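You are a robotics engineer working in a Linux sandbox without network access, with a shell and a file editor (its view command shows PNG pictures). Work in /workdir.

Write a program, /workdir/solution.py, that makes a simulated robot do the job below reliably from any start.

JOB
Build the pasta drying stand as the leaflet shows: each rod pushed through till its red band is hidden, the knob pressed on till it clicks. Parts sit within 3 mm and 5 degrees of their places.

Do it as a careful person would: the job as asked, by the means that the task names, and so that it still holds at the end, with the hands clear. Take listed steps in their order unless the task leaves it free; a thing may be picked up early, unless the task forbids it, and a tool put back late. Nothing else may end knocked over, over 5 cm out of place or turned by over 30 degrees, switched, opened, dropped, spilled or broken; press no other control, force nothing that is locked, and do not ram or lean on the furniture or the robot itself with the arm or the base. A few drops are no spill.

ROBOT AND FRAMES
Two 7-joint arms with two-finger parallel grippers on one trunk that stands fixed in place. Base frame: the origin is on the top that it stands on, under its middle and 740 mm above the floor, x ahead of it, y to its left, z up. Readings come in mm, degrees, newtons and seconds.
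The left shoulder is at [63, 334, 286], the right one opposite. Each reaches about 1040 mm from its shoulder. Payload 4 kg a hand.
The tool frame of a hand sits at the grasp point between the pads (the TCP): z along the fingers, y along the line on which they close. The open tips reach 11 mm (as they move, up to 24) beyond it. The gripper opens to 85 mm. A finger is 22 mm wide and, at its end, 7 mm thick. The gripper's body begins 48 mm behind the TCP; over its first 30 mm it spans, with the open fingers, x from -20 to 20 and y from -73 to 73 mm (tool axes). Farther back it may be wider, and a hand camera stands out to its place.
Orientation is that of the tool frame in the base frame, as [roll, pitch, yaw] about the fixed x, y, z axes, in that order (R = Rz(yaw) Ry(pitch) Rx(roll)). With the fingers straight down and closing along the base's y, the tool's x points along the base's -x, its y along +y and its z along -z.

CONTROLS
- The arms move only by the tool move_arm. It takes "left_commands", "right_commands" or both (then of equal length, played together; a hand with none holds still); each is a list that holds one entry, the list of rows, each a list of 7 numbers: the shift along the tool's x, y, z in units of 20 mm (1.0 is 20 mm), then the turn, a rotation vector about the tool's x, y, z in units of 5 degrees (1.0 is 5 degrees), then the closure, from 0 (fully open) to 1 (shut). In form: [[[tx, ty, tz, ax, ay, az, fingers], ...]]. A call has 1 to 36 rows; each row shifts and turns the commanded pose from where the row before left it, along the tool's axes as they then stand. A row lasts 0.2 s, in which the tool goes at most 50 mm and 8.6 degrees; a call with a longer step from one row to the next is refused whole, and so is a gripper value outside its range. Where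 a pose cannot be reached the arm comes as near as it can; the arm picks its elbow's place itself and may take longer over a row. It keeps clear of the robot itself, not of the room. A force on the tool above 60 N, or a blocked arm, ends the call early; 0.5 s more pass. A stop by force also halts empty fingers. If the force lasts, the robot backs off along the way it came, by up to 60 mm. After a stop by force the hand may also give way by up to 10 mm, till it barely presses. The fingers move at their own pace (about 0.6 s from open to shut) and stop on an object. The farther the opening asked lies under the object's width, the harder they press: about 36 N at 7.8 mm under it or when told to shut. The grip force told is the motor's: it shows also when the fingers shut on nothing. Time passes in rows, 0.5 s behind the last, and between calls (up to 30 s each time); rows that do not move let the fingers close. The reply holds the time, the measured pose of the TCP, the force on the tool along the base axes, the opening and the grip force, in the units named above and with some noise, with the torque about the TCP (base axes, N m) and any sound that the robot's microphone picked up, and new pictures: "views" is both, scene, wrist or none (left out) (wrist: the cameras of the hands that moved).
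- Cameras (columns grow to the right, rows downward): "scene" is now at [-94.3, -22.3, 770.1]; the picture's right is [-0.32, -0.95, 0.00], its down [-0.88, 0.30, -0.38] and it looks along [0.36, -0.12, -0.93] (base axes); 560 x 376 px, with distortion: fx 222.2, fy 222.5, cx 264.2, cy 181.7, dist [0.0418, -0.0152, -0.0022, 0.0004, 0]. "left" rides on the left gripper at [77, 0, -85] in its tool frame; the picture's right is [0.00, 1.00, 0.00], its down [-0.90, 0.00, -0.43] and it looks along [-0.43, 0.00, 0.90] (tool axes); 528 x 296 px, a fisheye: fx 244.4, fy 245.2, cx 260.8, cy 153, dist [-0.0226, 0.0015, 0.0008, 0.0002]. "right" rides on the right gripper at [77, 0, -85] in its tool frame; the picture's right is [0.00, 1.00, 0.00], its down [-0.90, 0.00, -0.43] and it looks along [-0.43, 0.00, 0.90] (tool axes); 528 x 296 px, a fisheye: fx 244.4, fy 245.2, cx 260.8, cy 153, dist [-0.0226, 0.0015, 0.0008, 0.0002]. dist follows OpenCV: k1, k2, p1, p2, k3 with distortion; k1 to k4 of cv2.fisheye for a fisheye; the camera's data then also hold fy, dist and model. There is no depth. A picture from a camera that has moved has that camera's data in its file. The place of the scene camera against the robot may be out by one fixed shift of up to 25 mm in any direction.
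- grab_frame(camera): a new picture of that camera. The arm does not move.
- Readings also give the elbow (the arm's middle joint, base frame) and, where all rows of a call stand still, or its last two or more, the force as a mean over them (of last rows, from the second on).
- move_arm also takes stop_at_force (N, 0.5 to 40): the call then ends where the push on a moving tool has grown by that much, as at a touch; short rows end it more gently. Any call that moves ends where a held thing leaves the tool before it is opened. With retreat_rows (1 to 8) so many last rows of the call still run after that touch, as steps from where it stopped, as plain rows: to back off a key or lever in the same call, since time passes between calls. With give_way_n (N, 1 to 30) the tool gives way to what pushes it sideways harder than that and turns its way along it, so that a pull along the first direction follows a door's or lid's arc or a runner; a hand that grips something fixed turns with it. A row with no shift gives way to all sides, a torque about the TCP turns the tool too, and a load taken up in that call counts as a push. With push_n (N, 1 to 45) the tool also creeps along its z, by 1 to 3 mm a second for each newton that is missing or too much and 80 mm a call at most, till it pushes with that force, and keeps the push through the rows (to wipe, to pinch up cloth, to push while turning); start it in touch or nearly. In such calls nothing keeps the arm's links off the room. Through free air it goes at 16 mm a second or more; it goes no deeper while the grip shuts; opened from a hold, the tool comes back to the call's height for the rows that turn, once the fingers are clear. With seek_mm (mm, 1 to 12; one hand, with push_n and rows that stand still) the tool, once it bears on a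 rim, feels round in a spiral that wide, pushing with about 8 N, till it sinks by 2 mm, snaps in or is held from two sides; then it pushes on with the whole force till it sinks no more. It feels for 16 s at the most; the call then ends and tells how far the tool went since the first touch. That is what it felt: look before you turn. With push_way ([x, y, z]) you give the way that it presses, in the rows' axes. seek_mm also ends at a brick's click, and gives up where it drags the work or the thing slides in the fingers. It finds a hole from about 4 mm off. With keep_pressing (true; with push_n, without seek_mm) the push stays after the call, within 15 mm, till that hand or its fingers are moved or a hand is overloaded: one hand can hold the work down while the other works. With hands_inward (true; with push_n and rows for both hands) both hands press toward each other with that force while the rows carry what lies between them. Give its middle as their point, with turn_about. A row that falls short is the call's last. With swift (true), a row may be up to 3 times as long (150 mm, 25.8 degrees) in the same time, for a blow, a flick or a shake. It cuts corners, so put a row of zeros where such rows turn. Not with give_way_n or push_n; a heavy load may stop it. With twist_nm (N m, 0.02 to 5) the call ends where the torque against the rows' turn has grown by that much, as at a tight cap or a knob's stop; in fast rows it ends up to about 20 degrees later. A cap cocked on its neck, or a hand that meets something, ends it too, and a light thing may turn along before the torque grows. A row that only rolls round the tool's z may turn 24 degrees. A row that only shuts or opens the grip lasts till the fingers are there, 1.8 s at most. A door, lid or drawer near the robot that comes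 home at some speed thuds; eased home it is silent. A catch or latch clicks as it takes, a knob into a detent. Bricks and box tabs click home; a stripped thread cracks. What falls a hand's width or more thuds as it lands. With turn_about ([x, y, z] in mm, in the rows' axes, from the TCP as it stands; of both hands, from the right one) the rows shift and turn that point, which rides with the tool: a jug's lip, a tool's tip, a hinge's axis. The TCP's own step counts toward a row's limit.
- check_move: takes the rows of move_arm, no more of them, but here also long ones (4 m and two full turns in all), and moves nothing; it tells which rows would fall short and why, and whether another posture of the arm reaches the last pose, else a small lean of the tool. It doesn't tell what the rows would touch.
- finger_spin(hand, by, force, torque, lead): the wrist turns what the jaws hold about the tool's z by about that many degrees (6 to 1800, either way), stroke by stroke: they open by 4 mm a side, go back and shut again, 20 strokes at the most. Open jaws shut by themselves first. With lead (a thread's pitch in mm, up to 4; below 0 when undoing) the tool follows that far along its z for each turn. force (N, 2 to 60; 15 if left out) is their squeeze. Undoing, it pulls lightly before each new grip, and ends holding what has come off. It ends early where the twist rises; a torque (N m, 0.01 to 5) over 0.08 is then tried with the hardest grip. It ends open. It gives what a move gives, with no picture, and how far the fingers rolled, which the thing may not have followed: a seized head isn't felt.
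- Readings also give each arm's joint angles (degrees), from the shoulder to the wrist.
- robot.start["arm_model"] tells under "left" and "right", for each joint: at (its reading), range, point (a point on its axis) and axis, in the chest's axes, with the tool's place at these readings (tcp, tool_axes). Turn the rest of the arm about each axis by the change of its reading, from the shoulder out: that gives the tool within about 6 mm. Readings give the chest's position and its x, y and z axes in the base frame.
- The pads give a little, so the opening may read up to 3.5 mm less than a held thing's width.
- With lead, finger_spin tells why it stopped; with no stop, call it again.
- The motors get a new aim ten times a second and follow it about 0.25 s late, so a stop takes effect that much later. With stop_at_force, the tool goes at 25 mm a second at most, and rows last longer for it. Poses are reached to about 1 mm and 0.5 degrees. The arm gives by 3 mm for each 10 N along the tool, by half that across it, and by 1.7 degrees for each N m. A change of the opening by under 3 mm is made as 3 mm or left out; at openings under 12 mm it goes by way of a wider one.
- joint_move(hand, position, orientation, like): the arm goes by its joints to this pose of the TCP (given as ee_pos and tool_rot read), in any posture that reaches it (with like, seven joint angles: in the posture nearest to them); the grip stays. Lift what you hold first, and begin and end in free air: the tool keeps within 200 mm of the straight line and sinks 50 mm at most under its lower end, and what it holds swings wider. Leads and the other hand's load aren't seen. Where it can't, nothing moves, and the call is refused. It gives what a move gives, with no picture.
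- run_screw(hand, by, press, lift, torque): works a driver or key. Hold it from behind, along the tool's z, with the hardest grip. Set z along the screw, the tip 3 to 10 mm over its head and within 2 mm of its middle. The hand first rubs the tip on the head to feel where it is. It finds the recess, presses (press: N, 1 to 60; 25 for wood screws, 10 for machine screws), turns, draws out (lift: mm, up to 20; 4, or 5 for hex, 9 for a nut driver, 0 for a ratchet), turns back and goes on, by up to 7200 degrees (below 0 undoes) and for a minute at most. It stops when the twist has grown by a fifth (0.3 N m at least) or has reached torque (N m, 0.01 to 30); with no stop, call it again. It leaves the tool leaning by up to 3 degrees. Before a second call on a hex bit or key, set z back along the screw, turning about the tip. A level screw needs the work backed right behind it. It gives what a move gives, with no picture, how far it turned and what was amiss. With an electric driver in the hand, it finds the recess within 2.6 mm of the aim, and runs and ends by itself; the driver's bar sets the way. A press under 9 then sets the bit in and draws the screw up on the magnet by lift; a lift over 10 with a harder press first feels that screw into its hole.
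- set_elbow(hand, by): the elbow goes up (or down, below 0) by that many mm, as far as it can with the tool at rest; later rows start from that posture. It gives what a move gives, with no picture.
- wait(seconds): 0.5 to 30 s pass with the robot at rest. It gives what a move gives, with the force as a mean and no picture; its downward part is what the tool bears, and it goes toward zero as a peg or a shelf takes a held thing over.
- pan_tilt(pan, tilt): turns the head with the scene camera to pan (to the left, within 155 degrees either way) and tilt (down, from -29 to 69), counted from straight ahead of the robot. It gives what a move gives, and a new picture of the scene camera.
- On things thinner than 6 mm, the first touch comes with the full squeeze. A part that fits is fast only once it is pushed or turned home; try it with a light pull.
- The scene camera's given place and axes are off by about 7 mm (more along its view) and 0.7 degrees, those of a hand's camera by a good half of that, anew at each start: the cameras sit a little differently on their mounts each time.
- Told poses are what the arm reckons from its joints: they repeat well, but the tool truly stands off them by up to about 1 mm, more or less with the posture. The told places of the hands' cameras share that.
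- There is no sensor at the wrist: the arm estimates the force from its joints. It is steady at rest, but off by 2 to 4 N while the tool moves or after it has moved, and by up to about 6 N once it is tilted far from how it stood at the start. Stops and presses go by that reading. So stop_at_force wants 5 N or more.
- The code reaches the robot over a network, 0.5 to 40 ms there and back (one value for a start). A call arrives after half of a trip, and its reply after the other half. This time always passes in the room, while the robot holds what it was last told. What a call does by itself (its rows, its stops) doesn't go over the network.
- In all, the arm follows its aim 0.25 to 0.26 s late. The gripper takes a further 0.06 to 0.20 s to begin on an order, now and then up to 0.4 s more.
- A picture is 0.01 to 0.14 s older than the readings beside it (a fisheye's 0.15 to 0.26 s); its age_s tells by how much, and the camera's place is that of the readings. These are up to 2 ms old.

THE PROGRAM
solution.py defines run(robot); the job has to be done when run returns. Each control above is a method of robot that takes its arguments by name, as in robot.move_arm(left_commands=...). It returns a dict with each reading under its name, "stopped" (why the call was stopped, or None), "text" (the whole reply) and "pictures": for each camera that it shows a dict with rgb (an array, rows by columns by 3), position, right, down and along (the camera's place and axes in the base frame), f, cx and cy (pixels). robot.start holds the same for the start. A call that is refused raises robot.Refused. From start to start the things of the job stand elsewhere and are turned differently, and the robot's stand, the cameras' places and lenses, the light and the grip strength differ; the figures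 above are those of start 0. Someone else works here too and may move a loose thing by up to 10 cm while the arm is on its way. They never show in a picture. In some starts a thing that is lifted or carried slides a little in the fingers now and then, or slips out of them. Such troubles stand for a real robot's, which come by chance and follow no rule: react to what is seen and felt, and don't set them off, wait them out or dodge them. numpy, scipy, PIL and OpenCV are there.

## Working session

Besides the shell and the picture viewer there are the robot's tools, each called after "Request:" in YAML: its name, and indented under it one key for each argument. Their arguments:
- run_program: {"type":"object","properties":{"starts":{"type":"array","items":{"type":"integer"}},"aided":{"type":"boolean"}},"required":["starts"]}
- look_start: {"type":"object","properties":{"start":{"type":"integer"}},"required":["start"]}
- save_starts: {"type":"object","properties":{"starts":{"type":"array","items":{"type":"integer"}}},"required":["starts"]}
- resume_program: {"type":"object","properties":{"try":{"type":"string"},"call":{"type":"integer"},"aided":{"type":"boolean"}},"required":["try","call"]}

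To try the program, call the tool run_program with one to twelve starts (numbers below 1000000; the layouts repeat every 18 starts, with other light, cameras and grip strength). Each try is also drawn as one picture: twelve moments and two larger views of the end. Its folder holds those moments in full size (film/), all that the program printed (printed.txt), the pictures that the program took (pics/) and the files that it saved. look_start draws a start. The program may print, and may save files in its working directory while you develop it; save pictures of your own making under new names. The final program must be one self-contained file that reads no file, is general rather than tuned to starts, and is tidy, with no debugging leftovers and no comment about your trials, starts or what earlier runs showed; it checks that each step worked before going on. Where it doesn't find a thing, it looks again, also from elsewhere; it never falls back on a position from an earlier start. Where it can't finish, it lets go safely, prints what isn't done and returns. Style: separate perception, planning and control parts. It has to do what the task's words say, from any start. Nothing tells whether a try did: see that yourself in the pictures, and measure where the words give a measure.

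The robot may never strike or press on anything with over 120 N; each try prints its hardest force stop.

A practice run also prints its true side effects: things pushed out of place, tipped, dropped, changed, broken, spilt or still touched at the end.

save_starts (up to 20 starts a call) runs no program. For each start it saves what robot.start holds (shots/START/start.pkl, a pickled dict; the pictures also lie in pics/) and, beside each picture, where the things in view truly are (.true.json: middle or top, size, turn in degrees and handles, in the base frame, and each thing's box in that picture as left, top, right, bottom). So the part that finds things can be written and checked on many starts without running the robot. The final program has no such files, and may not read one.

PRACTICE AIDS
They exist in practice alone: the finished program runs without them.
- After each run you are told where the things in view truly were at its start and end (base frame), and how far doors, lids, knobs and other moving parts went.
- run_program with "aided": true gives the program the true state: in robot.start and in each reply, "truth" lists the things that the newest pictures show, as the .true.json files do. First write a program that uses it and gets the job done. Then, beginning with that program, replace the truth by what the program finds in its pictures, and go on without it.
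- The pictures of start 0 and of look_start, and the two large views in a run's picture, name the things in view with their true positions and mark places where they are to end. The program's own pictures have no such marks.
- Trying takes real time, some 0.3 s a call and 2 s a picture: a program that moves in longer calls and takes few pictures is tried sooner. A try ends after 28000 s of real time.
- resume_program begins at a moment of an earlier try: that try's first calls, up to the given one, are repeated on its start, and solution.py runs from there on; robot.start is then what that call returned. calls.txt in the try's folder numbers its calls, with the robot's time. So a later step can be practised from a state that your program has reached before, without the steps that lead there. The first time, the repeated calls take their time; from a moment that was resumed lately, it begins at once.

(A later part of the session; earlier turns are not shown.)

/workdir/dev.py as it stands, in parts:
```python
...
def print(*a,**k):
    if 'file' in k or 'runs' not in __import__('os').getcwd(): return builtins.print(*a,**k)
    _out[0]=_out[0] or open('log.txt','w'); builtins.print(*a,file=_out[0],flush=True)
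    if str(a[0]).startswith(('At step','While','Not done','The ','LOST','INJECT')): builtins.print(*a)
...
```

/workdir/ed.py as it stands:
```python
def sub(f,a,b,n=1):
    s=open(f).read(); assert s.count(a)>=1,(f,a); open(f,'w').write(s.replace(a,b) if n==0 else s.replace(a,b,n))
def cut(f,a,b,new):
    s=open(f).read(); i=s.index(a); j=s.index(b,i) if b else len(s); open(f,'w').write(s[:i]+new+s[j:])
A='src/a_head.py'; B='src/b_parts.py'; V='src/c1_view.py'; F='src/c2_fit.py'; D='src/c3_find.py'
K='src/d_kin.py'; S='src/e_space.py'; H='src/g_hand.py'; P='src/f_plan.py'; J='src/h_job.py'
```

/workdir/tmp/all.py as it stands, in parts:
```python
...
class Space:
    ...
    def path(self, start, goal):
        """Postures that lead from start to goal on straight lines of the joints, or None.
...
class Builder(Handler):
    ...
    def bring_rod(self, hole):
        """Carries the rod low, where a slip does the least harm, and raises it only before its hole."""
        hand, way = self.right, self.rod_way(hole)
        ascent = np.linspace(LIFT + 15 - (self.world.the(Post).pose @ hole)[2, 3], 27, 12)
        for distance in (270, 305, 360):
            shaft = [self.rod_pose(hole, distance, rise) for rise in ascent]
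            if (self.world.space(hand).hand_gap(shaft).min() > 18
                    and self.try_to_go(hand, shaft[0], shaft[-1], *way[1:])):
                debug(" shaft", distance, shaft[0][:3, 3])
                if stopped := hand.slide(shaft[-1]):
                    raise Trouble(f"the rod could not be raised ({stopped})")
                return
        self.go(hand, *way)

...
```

```bash
cd /workdir; p=runs/064_start409/pics; python3 mont.py tmp/m.png 3 1 $p/002_left.png $p/005_left.png $p/008_left.png $p/016_right.png $p/019_right.png $p/022_right.png $p/025_right.png $p/028_right.png $p/033_right.png $p/036_right.png $p/039_left.png $p/042_left.png; cat src/c1_view.py; cat tmp/ds.py | head -40; cat ov.py
```

```text
# =============================================================================
# Perception: pictures
# =============================================================================

FAR = 5000.0


class Camera:
    """What has been learnt about a hand's camera."""

    UNKNOWN = np.diag(np.array([4.0, 4.0, 7.0, 0.4, 0.4, 0.4]) ** -2)

    def __init__(self, side):
        self.side = side
        self.mount = np.eye(4)              # where it truly sits, from its told place
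        self.certainty = self.UNKNOWN
        self.tint = np.array([-0.17, -0.27])    # the table's log(R/G) and log(B/G)


def ramp(value, zero, one):
    return np.clip((value - zero) / (one - zero), 0, 1)


class View:
    """A picture from a hand's fisheye camera.

    tools holds both hands' poses at that time, and screens are spheres that cover the robot.
    """

    def __init__(self, picture, camera, tools, screens):
        self.rgb = np.asarray(picture["rgb"], np.float32)
        self.camera, self.tools = camera, tools
        self.told = frame(picture["position"], picture["along"], np.array(picture["right"]))
        self.focal = np.array([picture["f"], picture["fy"]])
        self.centre = np.array([picture["cx"], picture["cy"]])
        self.lens = np.r_[1.0, picture["dist"][:4]]
        self.depth = self.free_depth(screens)
        self.clear = np.float32(self.depth == FAR)
        self.table, self.wood, self.warm, self.brown, self.red = self.materials()

    @property
    def pose(self):
        return self.told @ self.camera.mount

    @property
    def eye(self):
        return self.pose[:3, 3]

    def pixels(self, local):
        """Pixels of points that are given in the camera's frame."""
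        off_axis = np.hypot(local[..., 0], local[..., 1]) + 1e-9
        angle = np.arctan2(off_axis, local[..., 2])
        bent = angle * np.polynomial.polynomial.polyval(np.minimum(angle, 1.6) ** 2, self.lens)
        return local[..., :2] * (bent / off_axis)[..., None] * self.focal + self.centre

    def project(self, points):
        return self.pixels(apply(inverse(self.pose), points))

    def sample(self, image, pixels, how=cv2.INTER_LINEAR):
        """Values of an image of the picture's size at an array of pixels; 0 outside it."""
        grid = np.reshape(pixels, (-1, pixels.shape[-2], 2)).astype(np.float32)
        values = cv2.remap(image, grid, None, how)
        return values.reshape(pixels.shape[:-1] + image.shape[2:])

    def free_depth(self, screens):
        """For each pixel, how far the camera sees before the robot is in the way."""
        rows, columns = np.indices(self.rgb.shape[:2])
        off_centre = np.hypot(columns - self.centre[0], rows - self.centre[1])
        depth = np.full(self.rgb.shape[:2], FAR, np.float32)
        centres = apply(inverse(self.pose), screens[:, :3])
        distances = np.linalg.norm(centres, axis=1)
        for i in np.argsort(screens[:, 3] - distances):
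            if distances[i] > screens[i, 3] + 12 and centres[i, 2] > 0:
                rim = ball_outline(screens[i, 3], centres[i], np.zeros(3), 14)[:, :3]
                cv2.fillPoly(depth, [self.pixels(rim).round().astype(np.int32)],
                             distances[i] - screens[i, 3])
        depth[off_centre > 1.03 * self.focal[0]] = 0
        depth[:3], depth[-3:], depth[:, :3], depth[:, -3:] = 0, 0, 0, 0
        return depth

    def materials(self):
        """How much each pixel looks like the table, lit pale wood, any wood, brown wood and red paint."""
        logs = np.log(self.rgb + 4)
        hues = logs[..., [0, 2]] - logs[..., [1]]
        bright = self.rgb[..., 1]
        green = (hues[..., 0] < self.camera.tint[0] + 0.09) & (hues[..., 1] < -0.12) & (bright > 55)
        if green.mean() > 0.12:
            self.camera.tint = np.median(hues[green], axis=0)
        r, b = np.moveaxis(hues - self.camera.tint, -1, 0).astype(np.float32)
        blown = ramp(bright, 235, 250)
        table = ramp(r, 0.14, 0.07) * ramp(b, 0.2, 0.12) * ramp(bright, 14, 24) * (1 - blown)
        wood = (np.maximum(ramp(r, 0.08, 0.16), blown) * ramp(r + 0.5 * b, 0.46, 0.38)
                * ramp(self.rgb[..., 0], 60, 100))
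        warm = np.maximum(ramp(r, 0.08, 0.16) * ramp(r + 1.5 * b, 0.62, 0.45) * ramp(self.rgb[..., 0], 25, 45),
                          wood)
        brown = (ramp(r, 0.36, 0.46) * ramp(r, 0.95, 0.8) * ramp(b, 0.06, -0.02)
                 * ramp(bright, 175, 145))
        red = ramp(r + 2 * np.minimum(b, 0.1), 0.55, 0.75) * ramp(self.rgb[..., 0], 50, 80)
        return [np.float32(image) for image in (table, wood, warm, brown, red)]
# pictures of parts in the hand, from earlier runs
exec(open('/workdir/ov.py').read())
import json,os,re,ast
CAM=frame([77,0,-85],[-0.43,0,0.90],np.array([0,1.,0]))
out=[]
for run in sorted(glob.glob('runs/03[789]_*')):
    if not os.path.exists(run+'/step3.pkl'): continue
    job=pickle.load(open(run+'/step3.pkl','rb'))
    calls=[l.split() for l in open(run+'/calls.txt')]
    g=[float(c[1]) for c in calls if c[-1]=='grab_frame']
    pics=[f for f in sorted(glob.glob(run+'/pics/*.png')) if not os.path.basename(f).startswith('000')]
    J=[]
    for l in open(run+'/joints.txt'):
        rest=l.split(']')[-1].split(); J.append((float(l.split()[0]),float(rest[0]),float(rest[1])))
    J=np.array(J); last={'left':85,'right':85}; count={'left':0,'right':0}
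    for t,f in zip(g,pics):
        side=f.split('_')[-1][:-4]; k=np.searchsorted(J[:,0],t+0.01)-1
        col=1 if side=='left' else 2
        op=J[k,col]
        if not 10<op<13: continue
        k0=k
        while 10<J[k0,col]<13: k0-=1
        count[side]=count[side]+1 if last[side]==k0 else 0; last[side]=k0
        if count[side]>1: continue
        out.append((run,f,side,count[side],job.hands[col-1].camera))
pickle.dump(out,open('tmp/ds.pkl','wb')); print(len(out))
exec(open('/workdir/dev.py').read())
def overlay(fit,out,scale=3,crop=None,cols=2):
    ims=[]
    for vi,v in enumerate(fit.views):
        im=cv2.resize(np.uint8(v.rgb[...,::-1]*(0.55+0.45*v.clear[...,None])),None,fx=scale,fy=scale,interpolation=cv2.INTER_CUBIC)
        for m in fit.matches:
            if m.view is not v or not len(m.points): continue
            p=copy.copy(m.part)
            L=fit.base_in_camera(v,m.part)@m.part.pose
            px=v.pixels(apply(L,m.points)); miss=((px-m.edges)*m.normals).sum(1)+fit.change[fit.slots[v]][6]
            for q,f,e in zip(px,m.found,miss):
                c=(0,255,0) if f and abs(e)<0.5 else (0,255,255) if f and abs(e)<0.9 else (0,0,255) if f else (255,0,255)
                cv2.circle(im,tuple(np.int32(((q+0.5)*scale-0.5)*16)),20,c,-1,cv2.LINE_AA,4)
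        if crop is not None:
            c=crop[vi] if isinstance(crop,list) else crop
            im=im[c[1]*scale:c[3]*scale,c[0]*scale:c[2]*scale]
        ims.append(im)
    h=max(i.shape[0] for i in ims); w=max(i.shape[1] for i in ims)
    ims=[np.pad(i,((0,h-i.shape[0]),(0,w-i.shape[1]),(0,0))) for i in ims]
    cols=min(cols,len(ims))
    while len(ims)%cols: ims.append(np.zeros_like(ims[0]))
    cv2.imwrite(out,np.vstack([np.hstack(ims[i:i+cols]) for i in range(0,len(ims),cols)]))
def d6(T): return np.r_[T[:3,3],rotation_vector(T[:3,:3])].round(2)
def refresh(views):
    for v in views: v.table,v.wood,v.warm,v.brown,v.red=v.materials()
    return views
```

View /workdir/tmp/m.png

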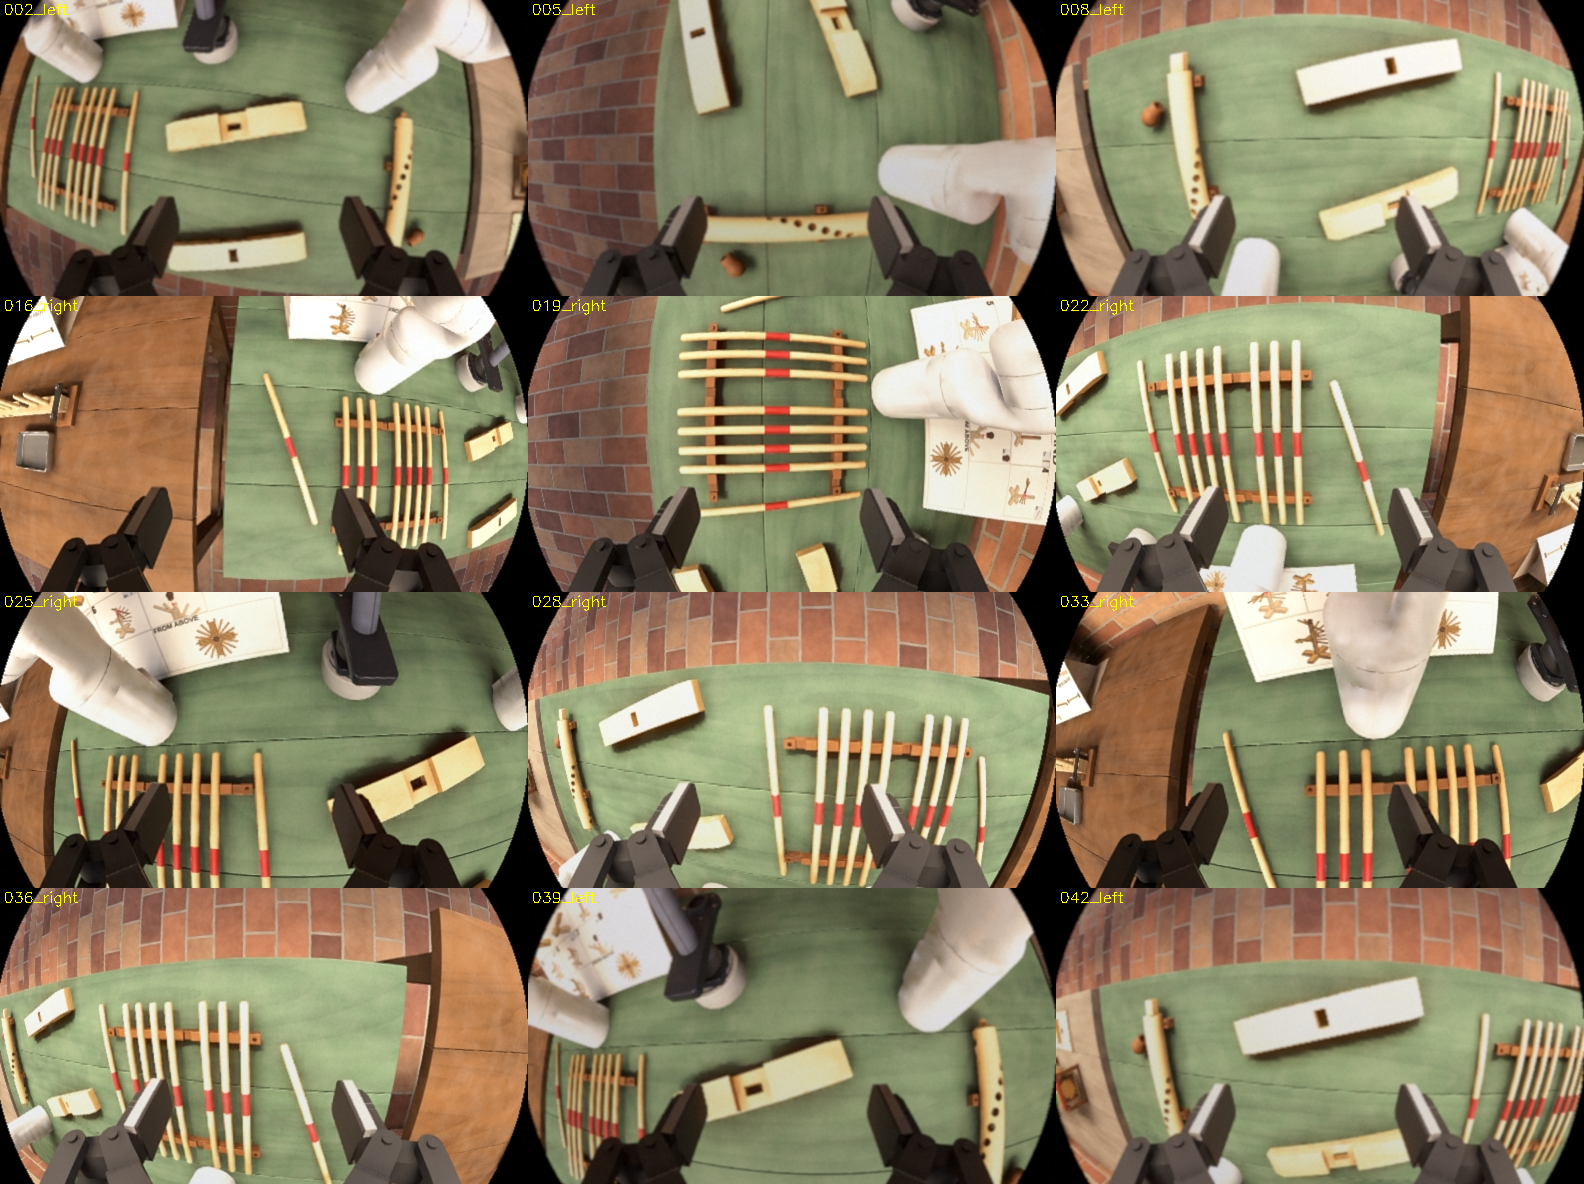

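```bash
cd /workdir; cat > tmp/t20.py <<'E'
import cv2,numpy as np,glob
p='runs/064_start409/pics/'
for n,(x,y) in (('008_left',(290,75)),('008_left',(370,60)),('042_left',(230,140)),('042_left',(320,120)),('002_left',(200,255)),('005_left',(180,70)),('028_right',(150,115)),('028_right',(240,140)),('008_left',(300,215)),('016_right',(310,25)),('019_right',(400,110)),('025_right',(110,100))):
    im=cv2.imread(p+n+'.png')[...,::-1].astype(float); c=im[y-2:y+3,x-2:x+3].mean((0,1)); l=np.log(im+4); h=l[...,[0,2]]-l[...,[1]]
    g=(h[...,0]<-0.08)&(h[...,1]<-0.12)&(im[...,1]>55); t=np.median(h[g],axis=0)
    lc=np.log(c+4); print(n,c.round(),t.round(3),(lc[[0,2]]-lc[1]-t).round(3), np.percentile(im[...,1],[99,99.9]))
E
python3 tmp/t20.py; cat dev.py | head -70; grep -n "\.wood\|\.warm\|\"wood\"\|\"warm\"" src/*.py
```

```text
008_left [246. 244. 235.] [-0.089 -0.296] [0.1   0.258] [247. 249.]
008_left [250. 248. 241.] [-0.089 -0.296] [0.1   0.269] [247. 249.]
042_left [222. 220. 212.] [-0.089 -0.296] [0.099 0.261] [224. 227.]
042_left [226. 224. 216.] [-0.089 -0.296] [0.1   0.262] [224. 227.]
002_left [216. 214. 189.] [-0.09  -0.318] [0.1   0.193] [235. 239.]
005_left [206. 204. 187.] [-0.088 -0.313] [0.099 0.228] [206. 209.]
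028_right [243. 244. 235.] [-0.096 -0.293] [0.092 0.259] [244. 247.]
028_right [237. 238. 219.] [-0.096 -0.293] [0.093 0.213] [244. 247.]
008_left [236. 233. 212.] [-0.089 -0.296] [0.099 0.201] [247. 249.]
016_right [255. 255. 255.] [-0.094 -0.31 ] [0.094 0.309] [255. 255.]
019_right [224. 208. 188.] [-0.097 -0.323] [0.17  0.226] [244. 248.]
025_right [207. 187. 167.] [-0.1   -0.319] [0.198 0.206] [250. 255.]
import glob
_src=''.join(open(f).read() for f in sorted(glob.glob('/workdir/src/*.py')))
exec(compile(_src,'/workdir/tmp/all.py','exec'))
open('/workdir/tmp/all.py','w').write(_src)
import pickle,time
_out=[None]
import builtins
def print(*a,**k):
    if 'file' in k or 'runs' not in __import__('os').getcwd(): return builtins.print(*a,**k)
    _out[0]=_out[0] or open('log.txt','w'); builtins.print(*a,file=_out[0],flush=True)
    if str(a[0]).startswith(('At step','While','Not done','The ','LOST','INJECT')): builtins.print(*a)
def debug(*a): print(*[np.round(x,2) if isinstance(x,(float,np.floating,np.ndarray,tuple)) else x for x in a])
_log=[None]
def debug_reply(r):
    if 'runs' in __import__('os').getcwd():
        _log[0]=_log[0] or open('joints.txt','w')
        print(r['time'],r['left_ee_pos'],r['left_joint angles'],r['right_ee_pos'],r['right_joint angles'],r['left_gripper_width'],r['right_gripper_width'],(r['stopped'] or '')[:70],file=_log[0],flush=True)
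        if r.get('truth'):
            t=r['truth']; t=t['things'] if isinstance(t,dict) else t
            with open('truth.txt','a') as f: print(__import__('json').dumps([r['time'],[[x['name'],x.get('centre'),x.get('yaw'),x.get('tilt')] for x in t]]),file=f)
    for l in r['text'].split('\n'):
        if any(k in l.lower() for k in ('sound','click','thud','heard','crack')): print('  HEARD',l[:150],r['time'])
def d6(T): return np.r_[T[:3,3],rotation_vector(T[:3,:3])].round(2)
def sup(f,p): return ' '.join(f'{int(b)}/{int(a)}' for a,b in f.support[p] if a)
np.set_printoptions(precision=2,suppress=True,linewidth=170)
import sys,types,traceback
_m=types.ModuleType('sol'); _m.__dict__.update(globals()); sys.modules['sol']=_m
for _k,_v in list(globals().items()):
    if isinstance(_v,type) and _v.__module__ in (__name__,'builtins') and _v.__name__==_k and ('class '+_k) in _src: _v.__module__='sol'
def checkpoint(job,name):
    r=job.rig.robot; job.rig.robot=None; rd=job.rig.reading; job.rig.reading={k:v for k,v in rd.items() if k!='pictures'}
    pickle.dump(job,open(name+'.pkl','wb')); job.rig.robot=r
    print('== checkpoint',name,'time',rd['time'])
def restore(robot,path):
    job=pickle.load(open(path,'rb')); job.rig.robot=robot; return job

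def debug_step(job):
    print('== step',len(job.world.built),'done at',job.rig.reading['time'],'cpu',round(time.process_time()))
    if len(job.world.built) in (2,3,12,13): _dump(job,f'step{len(job.world.built)}')
_n=[0]
def _dump(job,name):
    r=job.rig.robot; job.rig.robot=None; rd=job.rig.reading; job.rig.reading={k:v for k,v in rd.items() if k!='pictures'}
    pickle.dump(job,open(name+'.pkl','wb')); job.rig.robot=r; job.rig.reading=rd
def debug_trouble(job):
    _n[0]+=1; print('== TROUBLE',_n[0],'at',job.rig.reading['time'])
    if _n[0]<7: _dump(job,f'trouble{_n[0]}')
src/c1_view.py:41:        self.table, self.wood, self.warm, self.brown, self.red = self.materials()
src/c2_fit.py:79:        kinds, wood, table = self.kinds[:, None], view.wood, outside(view.table)
src/c2_fit.py:81:            kinds, wood = np.where(kinds == BROWN, RIM, kinds), view.warm
src/c3_find.py:183:    wood = mosaic(views, "wood", 24.0)[0] * ground.area
src/c3_find.py:194:    last, wood = stand[0].pose, mosaic(views, "wood", 24.0)[0] * ground.area
src/c3_find.py:225:    wood = mosaic(views, "wood", 27.0)[0] * ground.area
src/c3_find.py:259:        stripe = (looks([view], "wood", spot + lines) - 0.25 * looks([view], "wood", spot + lines + aside)
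src/c3_find.py:260:                  - 0.25 * looks([view], "wood", spot + lines - aside))
```

```bash
cd /workdir; cat src/c2_fit.py | sed -n 1,200p
```

```text
# =============================================================================
# Perception: fitting outlines
# =============================================================================

# How far a pose may be from its first guess, as shifts (mm) and turns (degrees).
FLAT = np.array([10, 10, 0.1, 0.05, 0.05, 6])
LYING = np.array([10, 10, 4, 2.5, 2.5, 6])
ROLLING = np.array([10, 10, 4, 20, 20, 8])
SEATED = np.array([3, 3, 0.3, 0.4, 0.4, 1.5])
GRIPPED = np.array([4, 0.7, 4, 0.7, 4, 0.7])            # tool axes
ARM_ERROR = np.array([0.5, 0.5, 0.5, 0.1, 0.1, 0.1])

# For each kind of edge, the mix of red, green and blue that drops on the way out.
EDGE_MIX = np.array([[0.8, 0.2, 0], [0.8, 0.2, 0], [0.6, 0.4, 0], [0, 1, 0], [1.6, -1.6, 0]])
CONTRAST = np.array([[0.25, 0.25, 0.25], [1.2, -1.2, 0], [0.4, 0.4, -0.8]]).T     # of any edge


def nudge(change, pivot=np.zeros(3)):
    """The small motion with this shift and this turn about the pivot."""
    return shifted(turned(np.eye(4), change[3:6], pivot), change[:3])


def hidden(points, capsules):
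    """Which points a camera at the origin cannot see behind these capsules."""
    result = np.zeros(len(points), bool)
    for capsule in capsules:
        start, run, radius = capsule[:3], capsule[3:6] - capsule[:3], capsule[6]
        rays = unit(points)
        across = run - (rays @ run)[:, None] * rays
        share = np.clip(-(across @ start) / ((across * across).sum(1) + 1e-9), 0, 1)
        nearest = start + share[:, None] * run
        depth = (nearest * rays).sum(1)
        gap = np.linalg.norm(nearest - depth[:, None] * rays, axis=1)
        entry = depth - np.sqrt(np.maximum(radius ** 2 - gap ** 2, 0))
        result |= (gap < radius + 0.5) & (depth > 0) & (entry < np.linalg.norm(points, axis=1) - 3)
    return result


class Match:
    """A part's outline in one view, and the edges found near it."""

    def __init__(self, view, part, local_pose, reach, blinds):
        """The part's pose and the capsules that may hide it are in the camera's frame."""
        self.view, self.part = view, part
        rows = part.outline(inverse(local_pose)[:3, 3])
        local = apply(local_pose, rows[:, :3])
        pixels = view.pixels(local)
        shown = view.sample(view.depth, pixels, cv2.INTER_NEAREST) > np.linalg.norm(local, axis=1)
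        shown &= ~hidden(local, blinds)
        rows, local, pixels = rows[shown], local[shown], pixels[shown]
        self.points, self.kinds = rows[:, :3], rows[:, 9].astype(int)
        along = unit(view.pixels(local + 0.1 * rows[:, 3:6] @ local_pose[:3, :3].T) - pixels)
        outward = view.pixels(local + 0.1 * rows[:, 6:9] @ local_pose[:3, :3].T) - pixels
        normals = along[:, ::-1] * [1, -1]
        self.normals = normals * np.sign((normals * outward).sum(1))[:, None]
        self.edges, self.found = pixels, np.zeros(len(rows), bool)
        if len(rows):
            self.search(pixels, along, np.linalg.norm(local, axis=1), reach)

    def search(self, pixels, along, distances, reach):
        """Looks across the outline for edges, up to reach mm to either side."""
        view, step = self.view, 0.4
        radii = np.clip(reach * view.focal[0] / distances, 1.8, 22)
        count = int(radii.max() / step) + 6
        offsets = np.arange(-count, count + 1) * step
        lines = pixels[:, None] + offsets[:, None] * self.normals[:, None]
        colours = sum(view.sample(view.rgb, lines + k * along[:, None]) for k in (-0.8, 0, 0.8)) / 3
        slopes = -ndimage.gaussian_filter1d(colours, 0.55 / step, axis=1, order=1) / step
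        drop = np.einsum("nsc,nc->ns", slopes, EDGE_MIX[self.kinds])

        def inside(image):
            return np.roll(view.sample(image, lines), 5, axis=1)

        def outside(image):
            return np.roll(view.sample(image, lines), -5, axis=1)

        kinds, wood, table = self.kinds[:, None], view.wood, outside(view.table)
        if self.part.lifted:
            kinds, wood = np.where(kinds == BROWN, RIM, kinds), view.warm
            drop = np.where(kinds <= TIP, np.linalg.norm(slopes @ CONTRAST, axis=-1), drop)
        rim = inside(wood) * np.maximum(1 - (0.6 if self.part.lifted else 0.85) * outside(wood), table)
        fitting = (outside(view.depth) > distances[:, None]) * np.choose(kinds, [
            rim, rim, inside(wood) * (1 - 0.5 * table), inside(wood) * outside(view.red), inside(view.brown)])
        peaks = (drop >= np.roll(drop, 1, axis=1)) & (drop > np.roll(drop, -1, axis=1))
        scores = (peaks * (np.abs(offsets) <= radii[:, None]) * fitting * np.minimum(drop, 45)
                  / (1 + (offsets / radii[:, None]) ** 2))
        rows, best = np.arange(len(pixels)), scores.argmax(1).clip(1, 2 * count - 1)
        before, top, after = (drop[rows, best + k] for k in (-1, 0, 1))
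        fine = np.clip(0.5 * (before - after) / np.minimum(before - 2 * top + after, -1e-6), -1, 1)
        self.edges = pixels + (offsets[best] + step * fine)[:, None] * self.normals
        self.found = scores[rows, best] > 4.5

    def misses(self, local_pose):
        """How many pixels each sample lies outside its edge, its place, and the gradient there."""
        local = apply(local_pose, self.points)
        reach = [(self.view.pixels(local + shift) * self.normals).sum(1)
                 for shift in (0, 0.01 * X, 0.01 * Y, 0.01 * Z)]
        gradient = (np.array(reach[1:]) - reach[0]).T / 0.01
        return reach[0] - (self.edges * self.normals).sum(1), local, gradient


class Fit:
    """Moves parts until their outlines lie on the edges in some views.

    slack tells for each part how uncertain its pose is.  The arm's error in each view and
    the cameras' mounts are estimated along with them.  With calibrate above 0 the mounts are
    kept, and later fits take their variance to be so many times what was found here.
    among are the parts that may hide others.
    """

    def __init__(self, slack, views, reach=6.0, calibrate=0, among=()):
        self.parts, self.views = list(slack), list(views)
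        self.cameras = list(dict.fromkeys(view.camera for view in self.views))
        blocks = [np.diag(np.asarray(slack[part], float) ** -2) for part in self.parts]
        blocks += [np.diag(np.r_[ARM_ERROR, 0.2] ** -2) for _ in self.views]
        blocks += [camera.certainty for camera in self.cameras]
        ends = np.cumsum([len(block) for block in blocks])
        self.slots = {owner: slice(end - len(block), end) for owner, end, block
                      in zip(self.parts + self.views + self.cameras, ends, blocks)}
        self.prior = linalg.block_diag(*blocks)
        self.change = np.zeros(ends[-1])
        for radius in np.geomspace(reach, 0.6, 4 if reach < 8 else 7):
            self.matches = [Match(view, part, self.local_pose(view, part), radius,
                                  self.blinds(view, [other for other in among if other is not part]))
                            for view, part in itertools.product(self.views, self.parts)]
            self.settle(radius)
        self.support = {part: self.agreement(part) for part in self.parts}
        self.covariance = np.linalg.inv(self.information)
        for part in self.parts:
            part.pose = self.moved(part)
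        if calibrate:
            for camera in self.cameras:
                slot = self.slots[camera]
                camera.mount = camera.mount @ nudge(self.change[slot])
                camera.certainty = np.linalg.inv(calibrate * self.covariance[slot, slot])

    def pivot(self, part):
        return np.zeros(3) if part.carrier else part.centre

    def moved(self, part):
        return nudge(self.change[self.slots[part]], self.pivot(part)) @ part.pose

    def base_in_camera(self, view, part):
        """The frame that the part's pose is given in, as the camera sees it."""
        camera = view.pose @ nudge(self.change[self.slots[view.camera]])
        if part.carrier != view.camera.side:
            camera = camera @ nudge(self.change[self.slots[view]])
        return inverse(camera) @ view.tools[part.carrier] if part.carrier else inverse(camera)

    def local_pose(self, view, part):
        return self.base_in_camera(view, part) @ self.moved(part)

    def blinds(self, view, parts):
        """The capsules of these parts in a camera's frame."""
        return [capsule for part in parts for capsule in part.capsules_at(
            self.local_pose(view, part) if part in self.slots else self.base_in_camera(view, part) @ part.pose)]

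    def linearise(self, match):
        """The misses of a match's edges and their derivatives."""
        view, part = match.view, match.part
        misses, local, gradient = (a[match.found] for a in match.misses(self.local_pose(view, part)))
        base = self.base_in_camera(view, part)
        lever = local - apply(base, self.pivot(part) + self.change[self.slots[part]][:3])
        by_camera = -np.hstack([gradient, np.radians(np.cross(local, gradient))])
        J = np.zeros((len(misses), len(self.change)))
        J[:, self.slots[part]] = np.hstack([gradient @ base[:3, :3],
                                            np.radians(np.cross(lever, gradient)) @ base[:3, :3]])
        J[:, self.slots[view.camera]] = by_camera
        J[:, self.slots[view]] = np.column_stack([by_camera * (part.carrier != view.camera.side),
                                                  np.ones(len(misses))])
        return misses + self.change[self.slots[view]][6], J

    def settle(self, radius):
        misses, J = (np.concatenate(a) for a in zip(*map(self.linearise, self.matches)))
        step = np.zeros(len(self.change))
        for scale in np.geomspace(1 + 1.5 * radius, 0.25 + 0.3 * radius, 8):
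            weights = 4 / (1 + ((misses + J @ step) / scale) ** 2) ** 1.5
            self.information = J.T @ (J * weights[:, None]) + self.prior
            step = -np.linalg.solve(self.information,
                                    J.T @ (weights * misses) + self.prior @ self.change)
        self.change += step

    def agreement(self, part):
        """For each kind of edge, how many samples are in view and how many lie on an edge."""
        counts = np.zeros((len(KINDS), 2))
        for match in self.matches:
            if match.part is part:
                good = np.abs(self.linearise(match)[0]) < 0.9
                counts[:, 0] += np.bincount(match.kinds, minlength=len(KINDS))
                counts[:, 1] += np.bincount(match.kinds[match.found][good], minlength=len(KINDS))
        return counts

    def share(self, part, *kinds):
        """The share of a part's visible outline that lies on edges; low if little is visible."""
        shown, good = self.support[part][list(kinds) or slice(None)].sum(0)
        return good / (shown + 3)
```

```bash
cd /workdir; cat tmp/t15.py; grep -n "def entry_azimuth" -A14 src/f_plan.py; grep -n "holes" src/b_parts.py; cat > tmp/t21.py <<'E'
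import cv2,numpy as np,glob,os
def ramp(v,a,b): return np.clip((v-a)/(b-a),0,1)
res=[]
for run in sorted(glob.glob('runs/05[89]_*')+glob.glob('runs/06*')):
    fs=sorted((f for f in glob.glob(run+'/pics/*t.png') if not os.path.basename(f).startswith('000')),key=lambda f:int(os.path.basename(f).split('_')[0]))[:6]
    out=[]
    for f in fs:
        im=cv2.imread(f)[...,::-1].astype(np.float32); l=np.log(im+4); h=l[...,[0,2]]-l[...,[1]]; G=im[...,1]
        t=np.array([-0.17,-0.27])
        for _ in range(2):
            g=(h[...,0]<t[0]+0.09)&(h[...,1]<-0.12)&(G>55); t=np.median(h[g],axis=0)
        r,b=np.moveaxis(h-t,-1,0)
        old=np.maximum(ramp(r,.08,.16),ramp(G,235,250))
        pale=ramp(r,.05,.085)*ramp(r+0.2*b,.085,.12)*ramp(G,175,200)
        d=np.maximum(old,pale)-old
        out.append(((d>0.3).sum(),t[0],f,d))
    w=max(out,key=lambda o:o[0]); res.append(w)
res.sort(key=lambda o:-o[0])
print([(o[2].split('/')[1][9:],int(o[0]),round(float(o[1]),2)) for o in res])
ims=[]
for o in res[:9]:
    im=cv2.imread(o[2]); im[o[3]>0.3]=(255,0,255); ims.append(im)
cv2.imwrite('tmp/m.png',np.vstack([np.hstack(ims[i:i+3]) for i in (0,3,6)]))
E
time python3 tmp/t21.py
```

```text
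_s=open('/workdir/fake.py').read(); exec(_s[:_s.index("if __name__=='__main__':")])
_tr=Hand.travel; LOG=[]; IN=[False]
def travel(h,space,route,targets,rest=0):
    if IN[0] and h.part:
        line=np.vstack([np.linspace(a,b,12) for a,b in itertools.pairwise(route)]); T=h.chain.forward(line)[0]
        mid=T@np.r_[space.load[:,:3].mean(0),1]
        LOG.append(f'{mid[:,2].max():.0f}/{space.inset(T).min():.0f}/{len(route)-1}/{np.linalg.norm(np.diff(T[:,:3,3],axis=0),axis=1).sum():.0f}')
    return _tr(h,space,route,targets,rest)
Hand.travel=travel
_b=Builder.bring_rod
def bring(s,hole):
    IN[0]=True
    try: _b(s,hole)
    finally: IN[0]=False
Builder.bring_rod=bring
def debug(*a):
    if a[0]==' shaft' and a[1]!=270: LOG[-1]+=f'@{a[1]}'
Builder.true_rods=lambda s: setattr(s,'centred',True)
Builder.fit_knob=lambda s: (setattr(s,'clicked',True), s.world.built.append(s.world.the(Knob)))
for n in map(int,sys.argv[1:]):
    job=fake_job(n); t0=time.time(); LOG.clear(); job.build(); R=job.rig.robot
    print('L',n,' '.join(LOG),'| swings',R.swings,'cpu',round(time.time()-t0),flush=True)
486:def entry_azimuth(world, hole):
487-    """The side of the stand from which the right hand pushes a rod into this hole.
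488-
489-    The higher the hole, the farther the rod keeps from the table's front edge, lest it fall over it.
490-    """
491-    heights = Post.holes[0][2, 3], Post.holes[-1][2, 3]
492-    return azimuth_of(world.hands[1].chain.shoulder - world.site) + np.interp(hole[2, 3], heights, (71, 51))
493-
494-
495-def entry_side(seat, azimuth):
496-    """Of the two ways along a hole, the one nearer to this azimuth."""
497-    return seat[:3, 2] * np.sign(seat[:3, 2] @ heading(azimuth))
498-
499-
500-def post_holds(post, hole, exit_azimuth):
158:    holes = [frame((121.3 + 20 * i) * Z, heading(20 * i), Z) for i in range(9)]
159:    filled = 0                  # so many holes, from the bottom, have a rod in them
171:        for hole, way in itertools.product(self.holes[self.filled:], (-1, 1)):
208:    middle = Post.holes[4][:3, 3]
212:        for hole, way in itertools.product(Post.holes, (-1, 1)):
[('409', 20019, -0.08), ('362', 8457, -0.11), ('411', 5221, -0.14), ('268', 4311, -0.1), ('268', 4292, -0.1), ('256', 3718, -0.08), ('253', 3140, -0.12), ('360', 2479, -0.09), ('273', 1932, -0.07), ('273', 1856, -0.07), ('403', 1283, -0.09), ('363', 920, -0.11), ('363', 848, -0.11), ('287', 845, -0.07), ('400', 633, -0.15), ('263', 624, -0.08), ('266', 317, -0.17), ('365', 313, -0.18), ('373', 292, -0.11), ('276', 289, -0.07), ('402', 273, -0.17), ('254', 233, -0.15), ('267', 199, -0.13), ('413', 185, -0.14), ('406', 165, -0.14), ('274', 162, -0.12), ('255', 153, -0.08), ('271', 128, -0.21), ('271', 119, -0.21), ('260', 113, -0.15), ('368', 106, -0.16), ('398', 102, -0.13), ('370', 98, -0.12), ('305', 90, -0.13), ('258', 89, -0.14), ('369', 89, -0.12), ('368', 83, -0.16), ('364', 60, -0.16), ('267', 50, -0.17), ('371', 38, -0.16), ('410', 33, -0.22), ('259', 30, -0.13), ('377', 29, -0.16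), ('375', 26, -0.13), ('265', 20, -0.1), ('323', 14, -0.18), ('275', 13, -0.12), ('407', 7, -0.18), ('264', 6, -0.15), ('269', 4, -0.16), ('272', 4, -0.15), ('361', 4, -0.2), ('404', 3, -0.19), ('306', 2, -0.15), ('401', 1, -0.18), ('374', 0, -0.19), ('374', 0, -0.19)]
real	0m7.771s
user	0m7.173s
sys	0m0.347s
```

View /workdir/tmp/m.png

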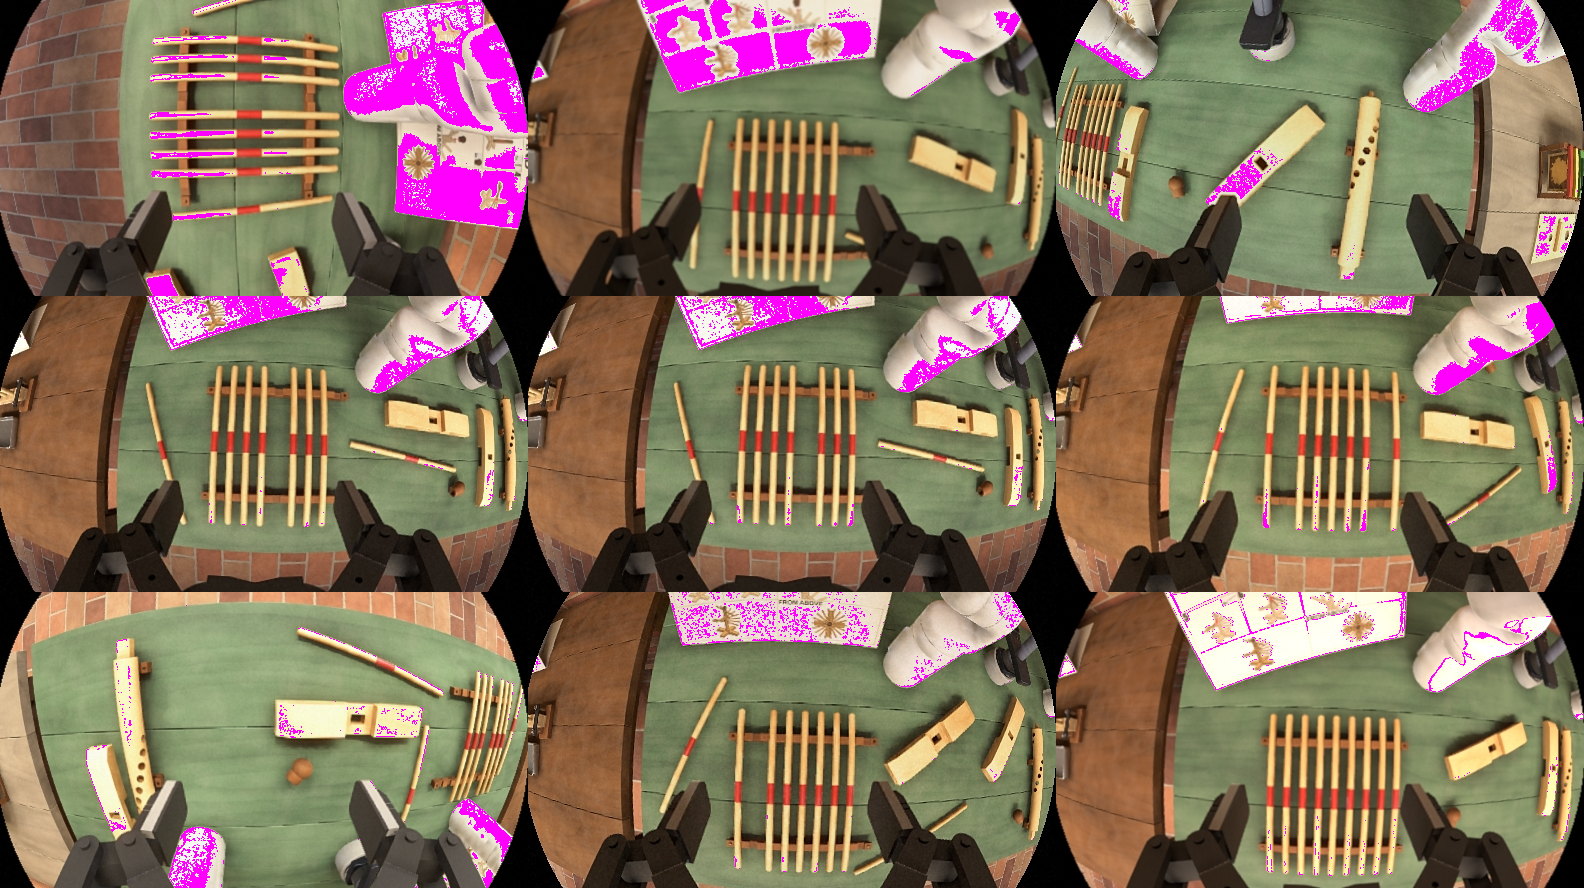

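```bash
cd /workdir; cat > tmp/e1.py <<'E'
from ed import *
sub(V,"""        blown = ramp(bright, 235, 250)
""","""        glare = ramp(r, 0.05, 0.085) * ramp(r + 0.2 * b, 0.085, 0.12) * ramp(bright, 175, 200)
        blown = np.maximum(glare, ramp(bright, 235, 250))
""")
sub(J,"for distance in (270, 305, 360):","for distance in (205, 235, 270, 305, 360):")
E
PYTHONPATH=. python3 tmp/e1.py; sed -i "s/ and a\[1\]!=270//" tmp/t15.py; export OMP_NUM_THREADS=1; (timeout 200 python3 tmp/t15.py 17 4 > tmp/a.txt 2>&1 &) ; timeout 200 python3 tmp/t15.py 13 2 > tmp/b.txt 2>&1; sleep 3; grep -h "^L\|Err\|At step" tmp/a.txt tmp/b.txt; cat runs/064_start413/printed.txt | head -5
```

```text
L 17 80/62/1/181@205 84/50/3/217@235 84/58/2/199@235 84/67/2/210@235 84/76/2/208@235 203/84/1/434@235 84/94/1/252@235 84/103/1/273@235 80/109/1/449@235 | swings 18 cpu 67
L 13 80/65/2/173@205 83/56/1/125@235 83/64/1/102@235 83/73/1/80@235 84/82/1/59@235 83/91/1/56@235 84/101/2/115@235 84/110/2/140@235 227/116/2/494@235 | swings 3 cpu 44
L 2 80/94/1/213@205 83/138/1/49@235 84/148/1/76@235 85/157/1/106@235 85/167/1/132@235 85/177/1/162@235 84/187/1/192@235 84/197/1/224@235 80/143/1/314@235 | swings 6 cpu 46
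At step 4: the rod could not be raised (stopped in row 4 (right hand): the held thing left the tool; the commanded pose is now the measured one).
At step 12: a rod is missing.
At step 12: a rod is missing.
At step 12: a rod is missing.
At step 12: a rod is missing.
```

View /workdir/runs/064_start413/film.png

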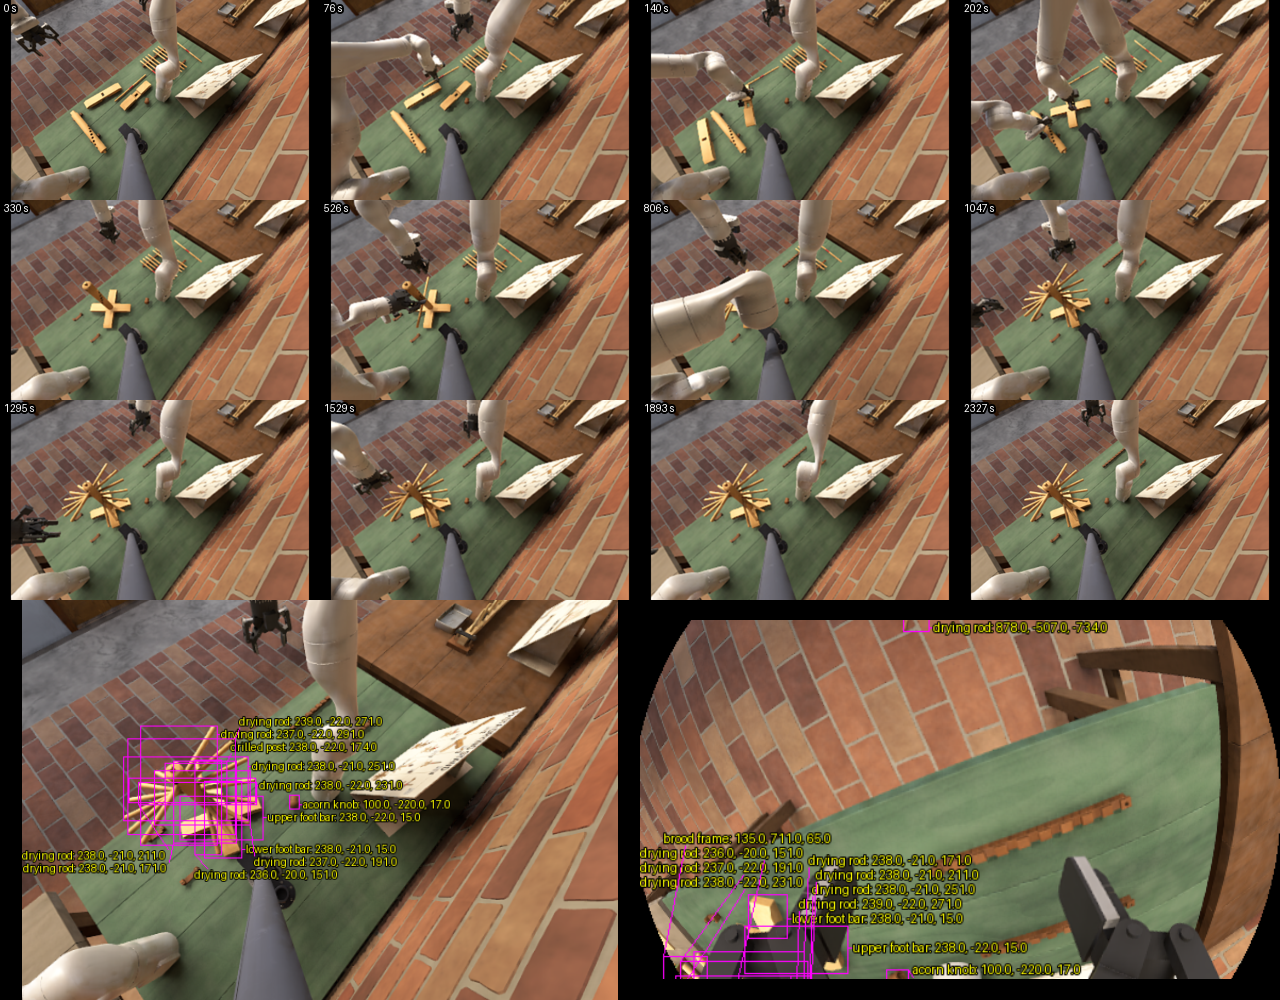

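```bash
cd /workdir; grep -n "def picture" -A16 src/g_hand.py; grep -n "^def .*spheres" -A6 src/d_kin.py src/e_space.py | head -60; cat runs/064_start409/pics/002_left.json
```

```text
46:    def picture(self):
47-        picture = self.rig.robot.grab_frame(camera=self.side)["pictures"][self.side]
48-        screens = [spheres_along(MAST)]
49-        screens += [hand.spheres(-95 if hand is self else -np.inf) for hand in self.rig.hands]
50-        tools = {hand.side: hand.pose for hand in self.rig.hands}
51-        return View(picture, self.camera, tools, np.vstack(screens))
52-
53-    def column(self):
54-        """Spheres that cover the arm's fixed base."""
55-        return spheres_along([[*self.chain.shoulder[:2], 30, *self.chain.shoulder, 54]], 0.6)
56-
57-    def spheres(self, behind=-np.inf):
58-        """Spheres that cover the whole arm, with the hand as far back along the tool as given."""
59-        return np.vstack([arm_spheres(self.chain, self.joints, self.opening, behind), self.column()])
60-
61-    def play(self, poses, rest=0, **options):
62-        """Goes through the poses, one a row.  Returns why it stopped early, or None."""
src/e_space.py:17:def hand_spheres(opening):
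src/e_space.py-18-    """Rows of x, y, z, radius in the tool frame that cover a hand."""
src/e_space.py-19-    half, tip = opening / 2, finger_reach(opening)
src/e_space.py-20-    finger = [(x, half + 3.5, tip - back, 4) for x in (-7, 0, 7) for back in (4, 12)]
src/e_space.py-21-    finger += [(x, half + 7.5, tip - 18, 5.5) for x in (-4, 4)]
src/e_space.py-22-    finger += [(x, half + 8, tip - 26, 8) for x in (-4, 4)]
src/e_space.py-23-    finger += [(0, half + 12, tip - 44, 13), (0, 30 + 0.55 * half, -56, 19)]
--
src/e_space.py:31:def spheres_along(capsules, spacing=1.0):
src/e_space.py-32-    """Rows of x, y, z, radius that fill these capsules."""
src/e_space.py-33-    rows = []
src/e_space.py-34-    for capsule in np.asarray(capsules, float).reshape(-1, 7):
src/e_space.py-35-        start, end, radius = capsule[:3], capsule[3:6], capsule[6]
src/e_space.py-36-        count = 1 + int(np.ceil(np.linalg.norm(end - start) / (spacing * radius + 8)))
src/e_space.py-37-        rows += [(*point, radius) for point in np.linspace(start, end, count)]
--
src/e_space.py:41:def limb_spheres(chain, postures):
src/e_space.py-42-    """Tool poses, and spheres that cover upper arm and forearm, for a stack of postures."""
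src/e_space.py-43-    tools, points, _ = chain.forward(postures)
src/e_space.py-44-    shoulder, elbow, wrist = points[:, 1, None], points[:, 3, None], points[:, 5, None]
src/e_space.py-45-    share = np.linspace(0.2, 1, 6)[None, :, None]
src/e_space.py-46-    centres = np.concatenate([shoulder + share * (elbow - shoulder),
src/e_space.py-47-                              elbow + share * (wrist - elbow)], axis=1)
--
src/e_space.py:51:def arm_spheres(chain, q, opening, behind=-np.inf):
src/e_space.py-52-    """Spheres that cover an arm, and its hand as far back along the tool as given."""
src/e_space.py-53-    hand = hand_spheres(opening)
src/e_space.py-54-    hand = hand[hand[:, 2] > behind]
src/e_space.py-55-    tools, centres, radii = limb_spheres(chain, q[None])
src/e_space.py-56-    return np.vstack([np.column_stack([apply(tools[0], hand[:, :3]), hand[:, 3]]),
src/e_space.py-57-                      np.column_stack([centres[0], radii])])
{"position": [269.5, 129.0, 450.8], "right": [-0.1383, 0.9903, 0.013], "down": [0.9841, 0.1389, -0.1111], "along": [-0.1118, -0.0025, -0.9937], "f": 244.4, "cx": 260.8, "cy": 153.0, "fy": 245.2, "dist": [-0.0226, 0.0015, 0.0008, 0.0002], "model": "fisheye", "age_s": 0.216}
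```

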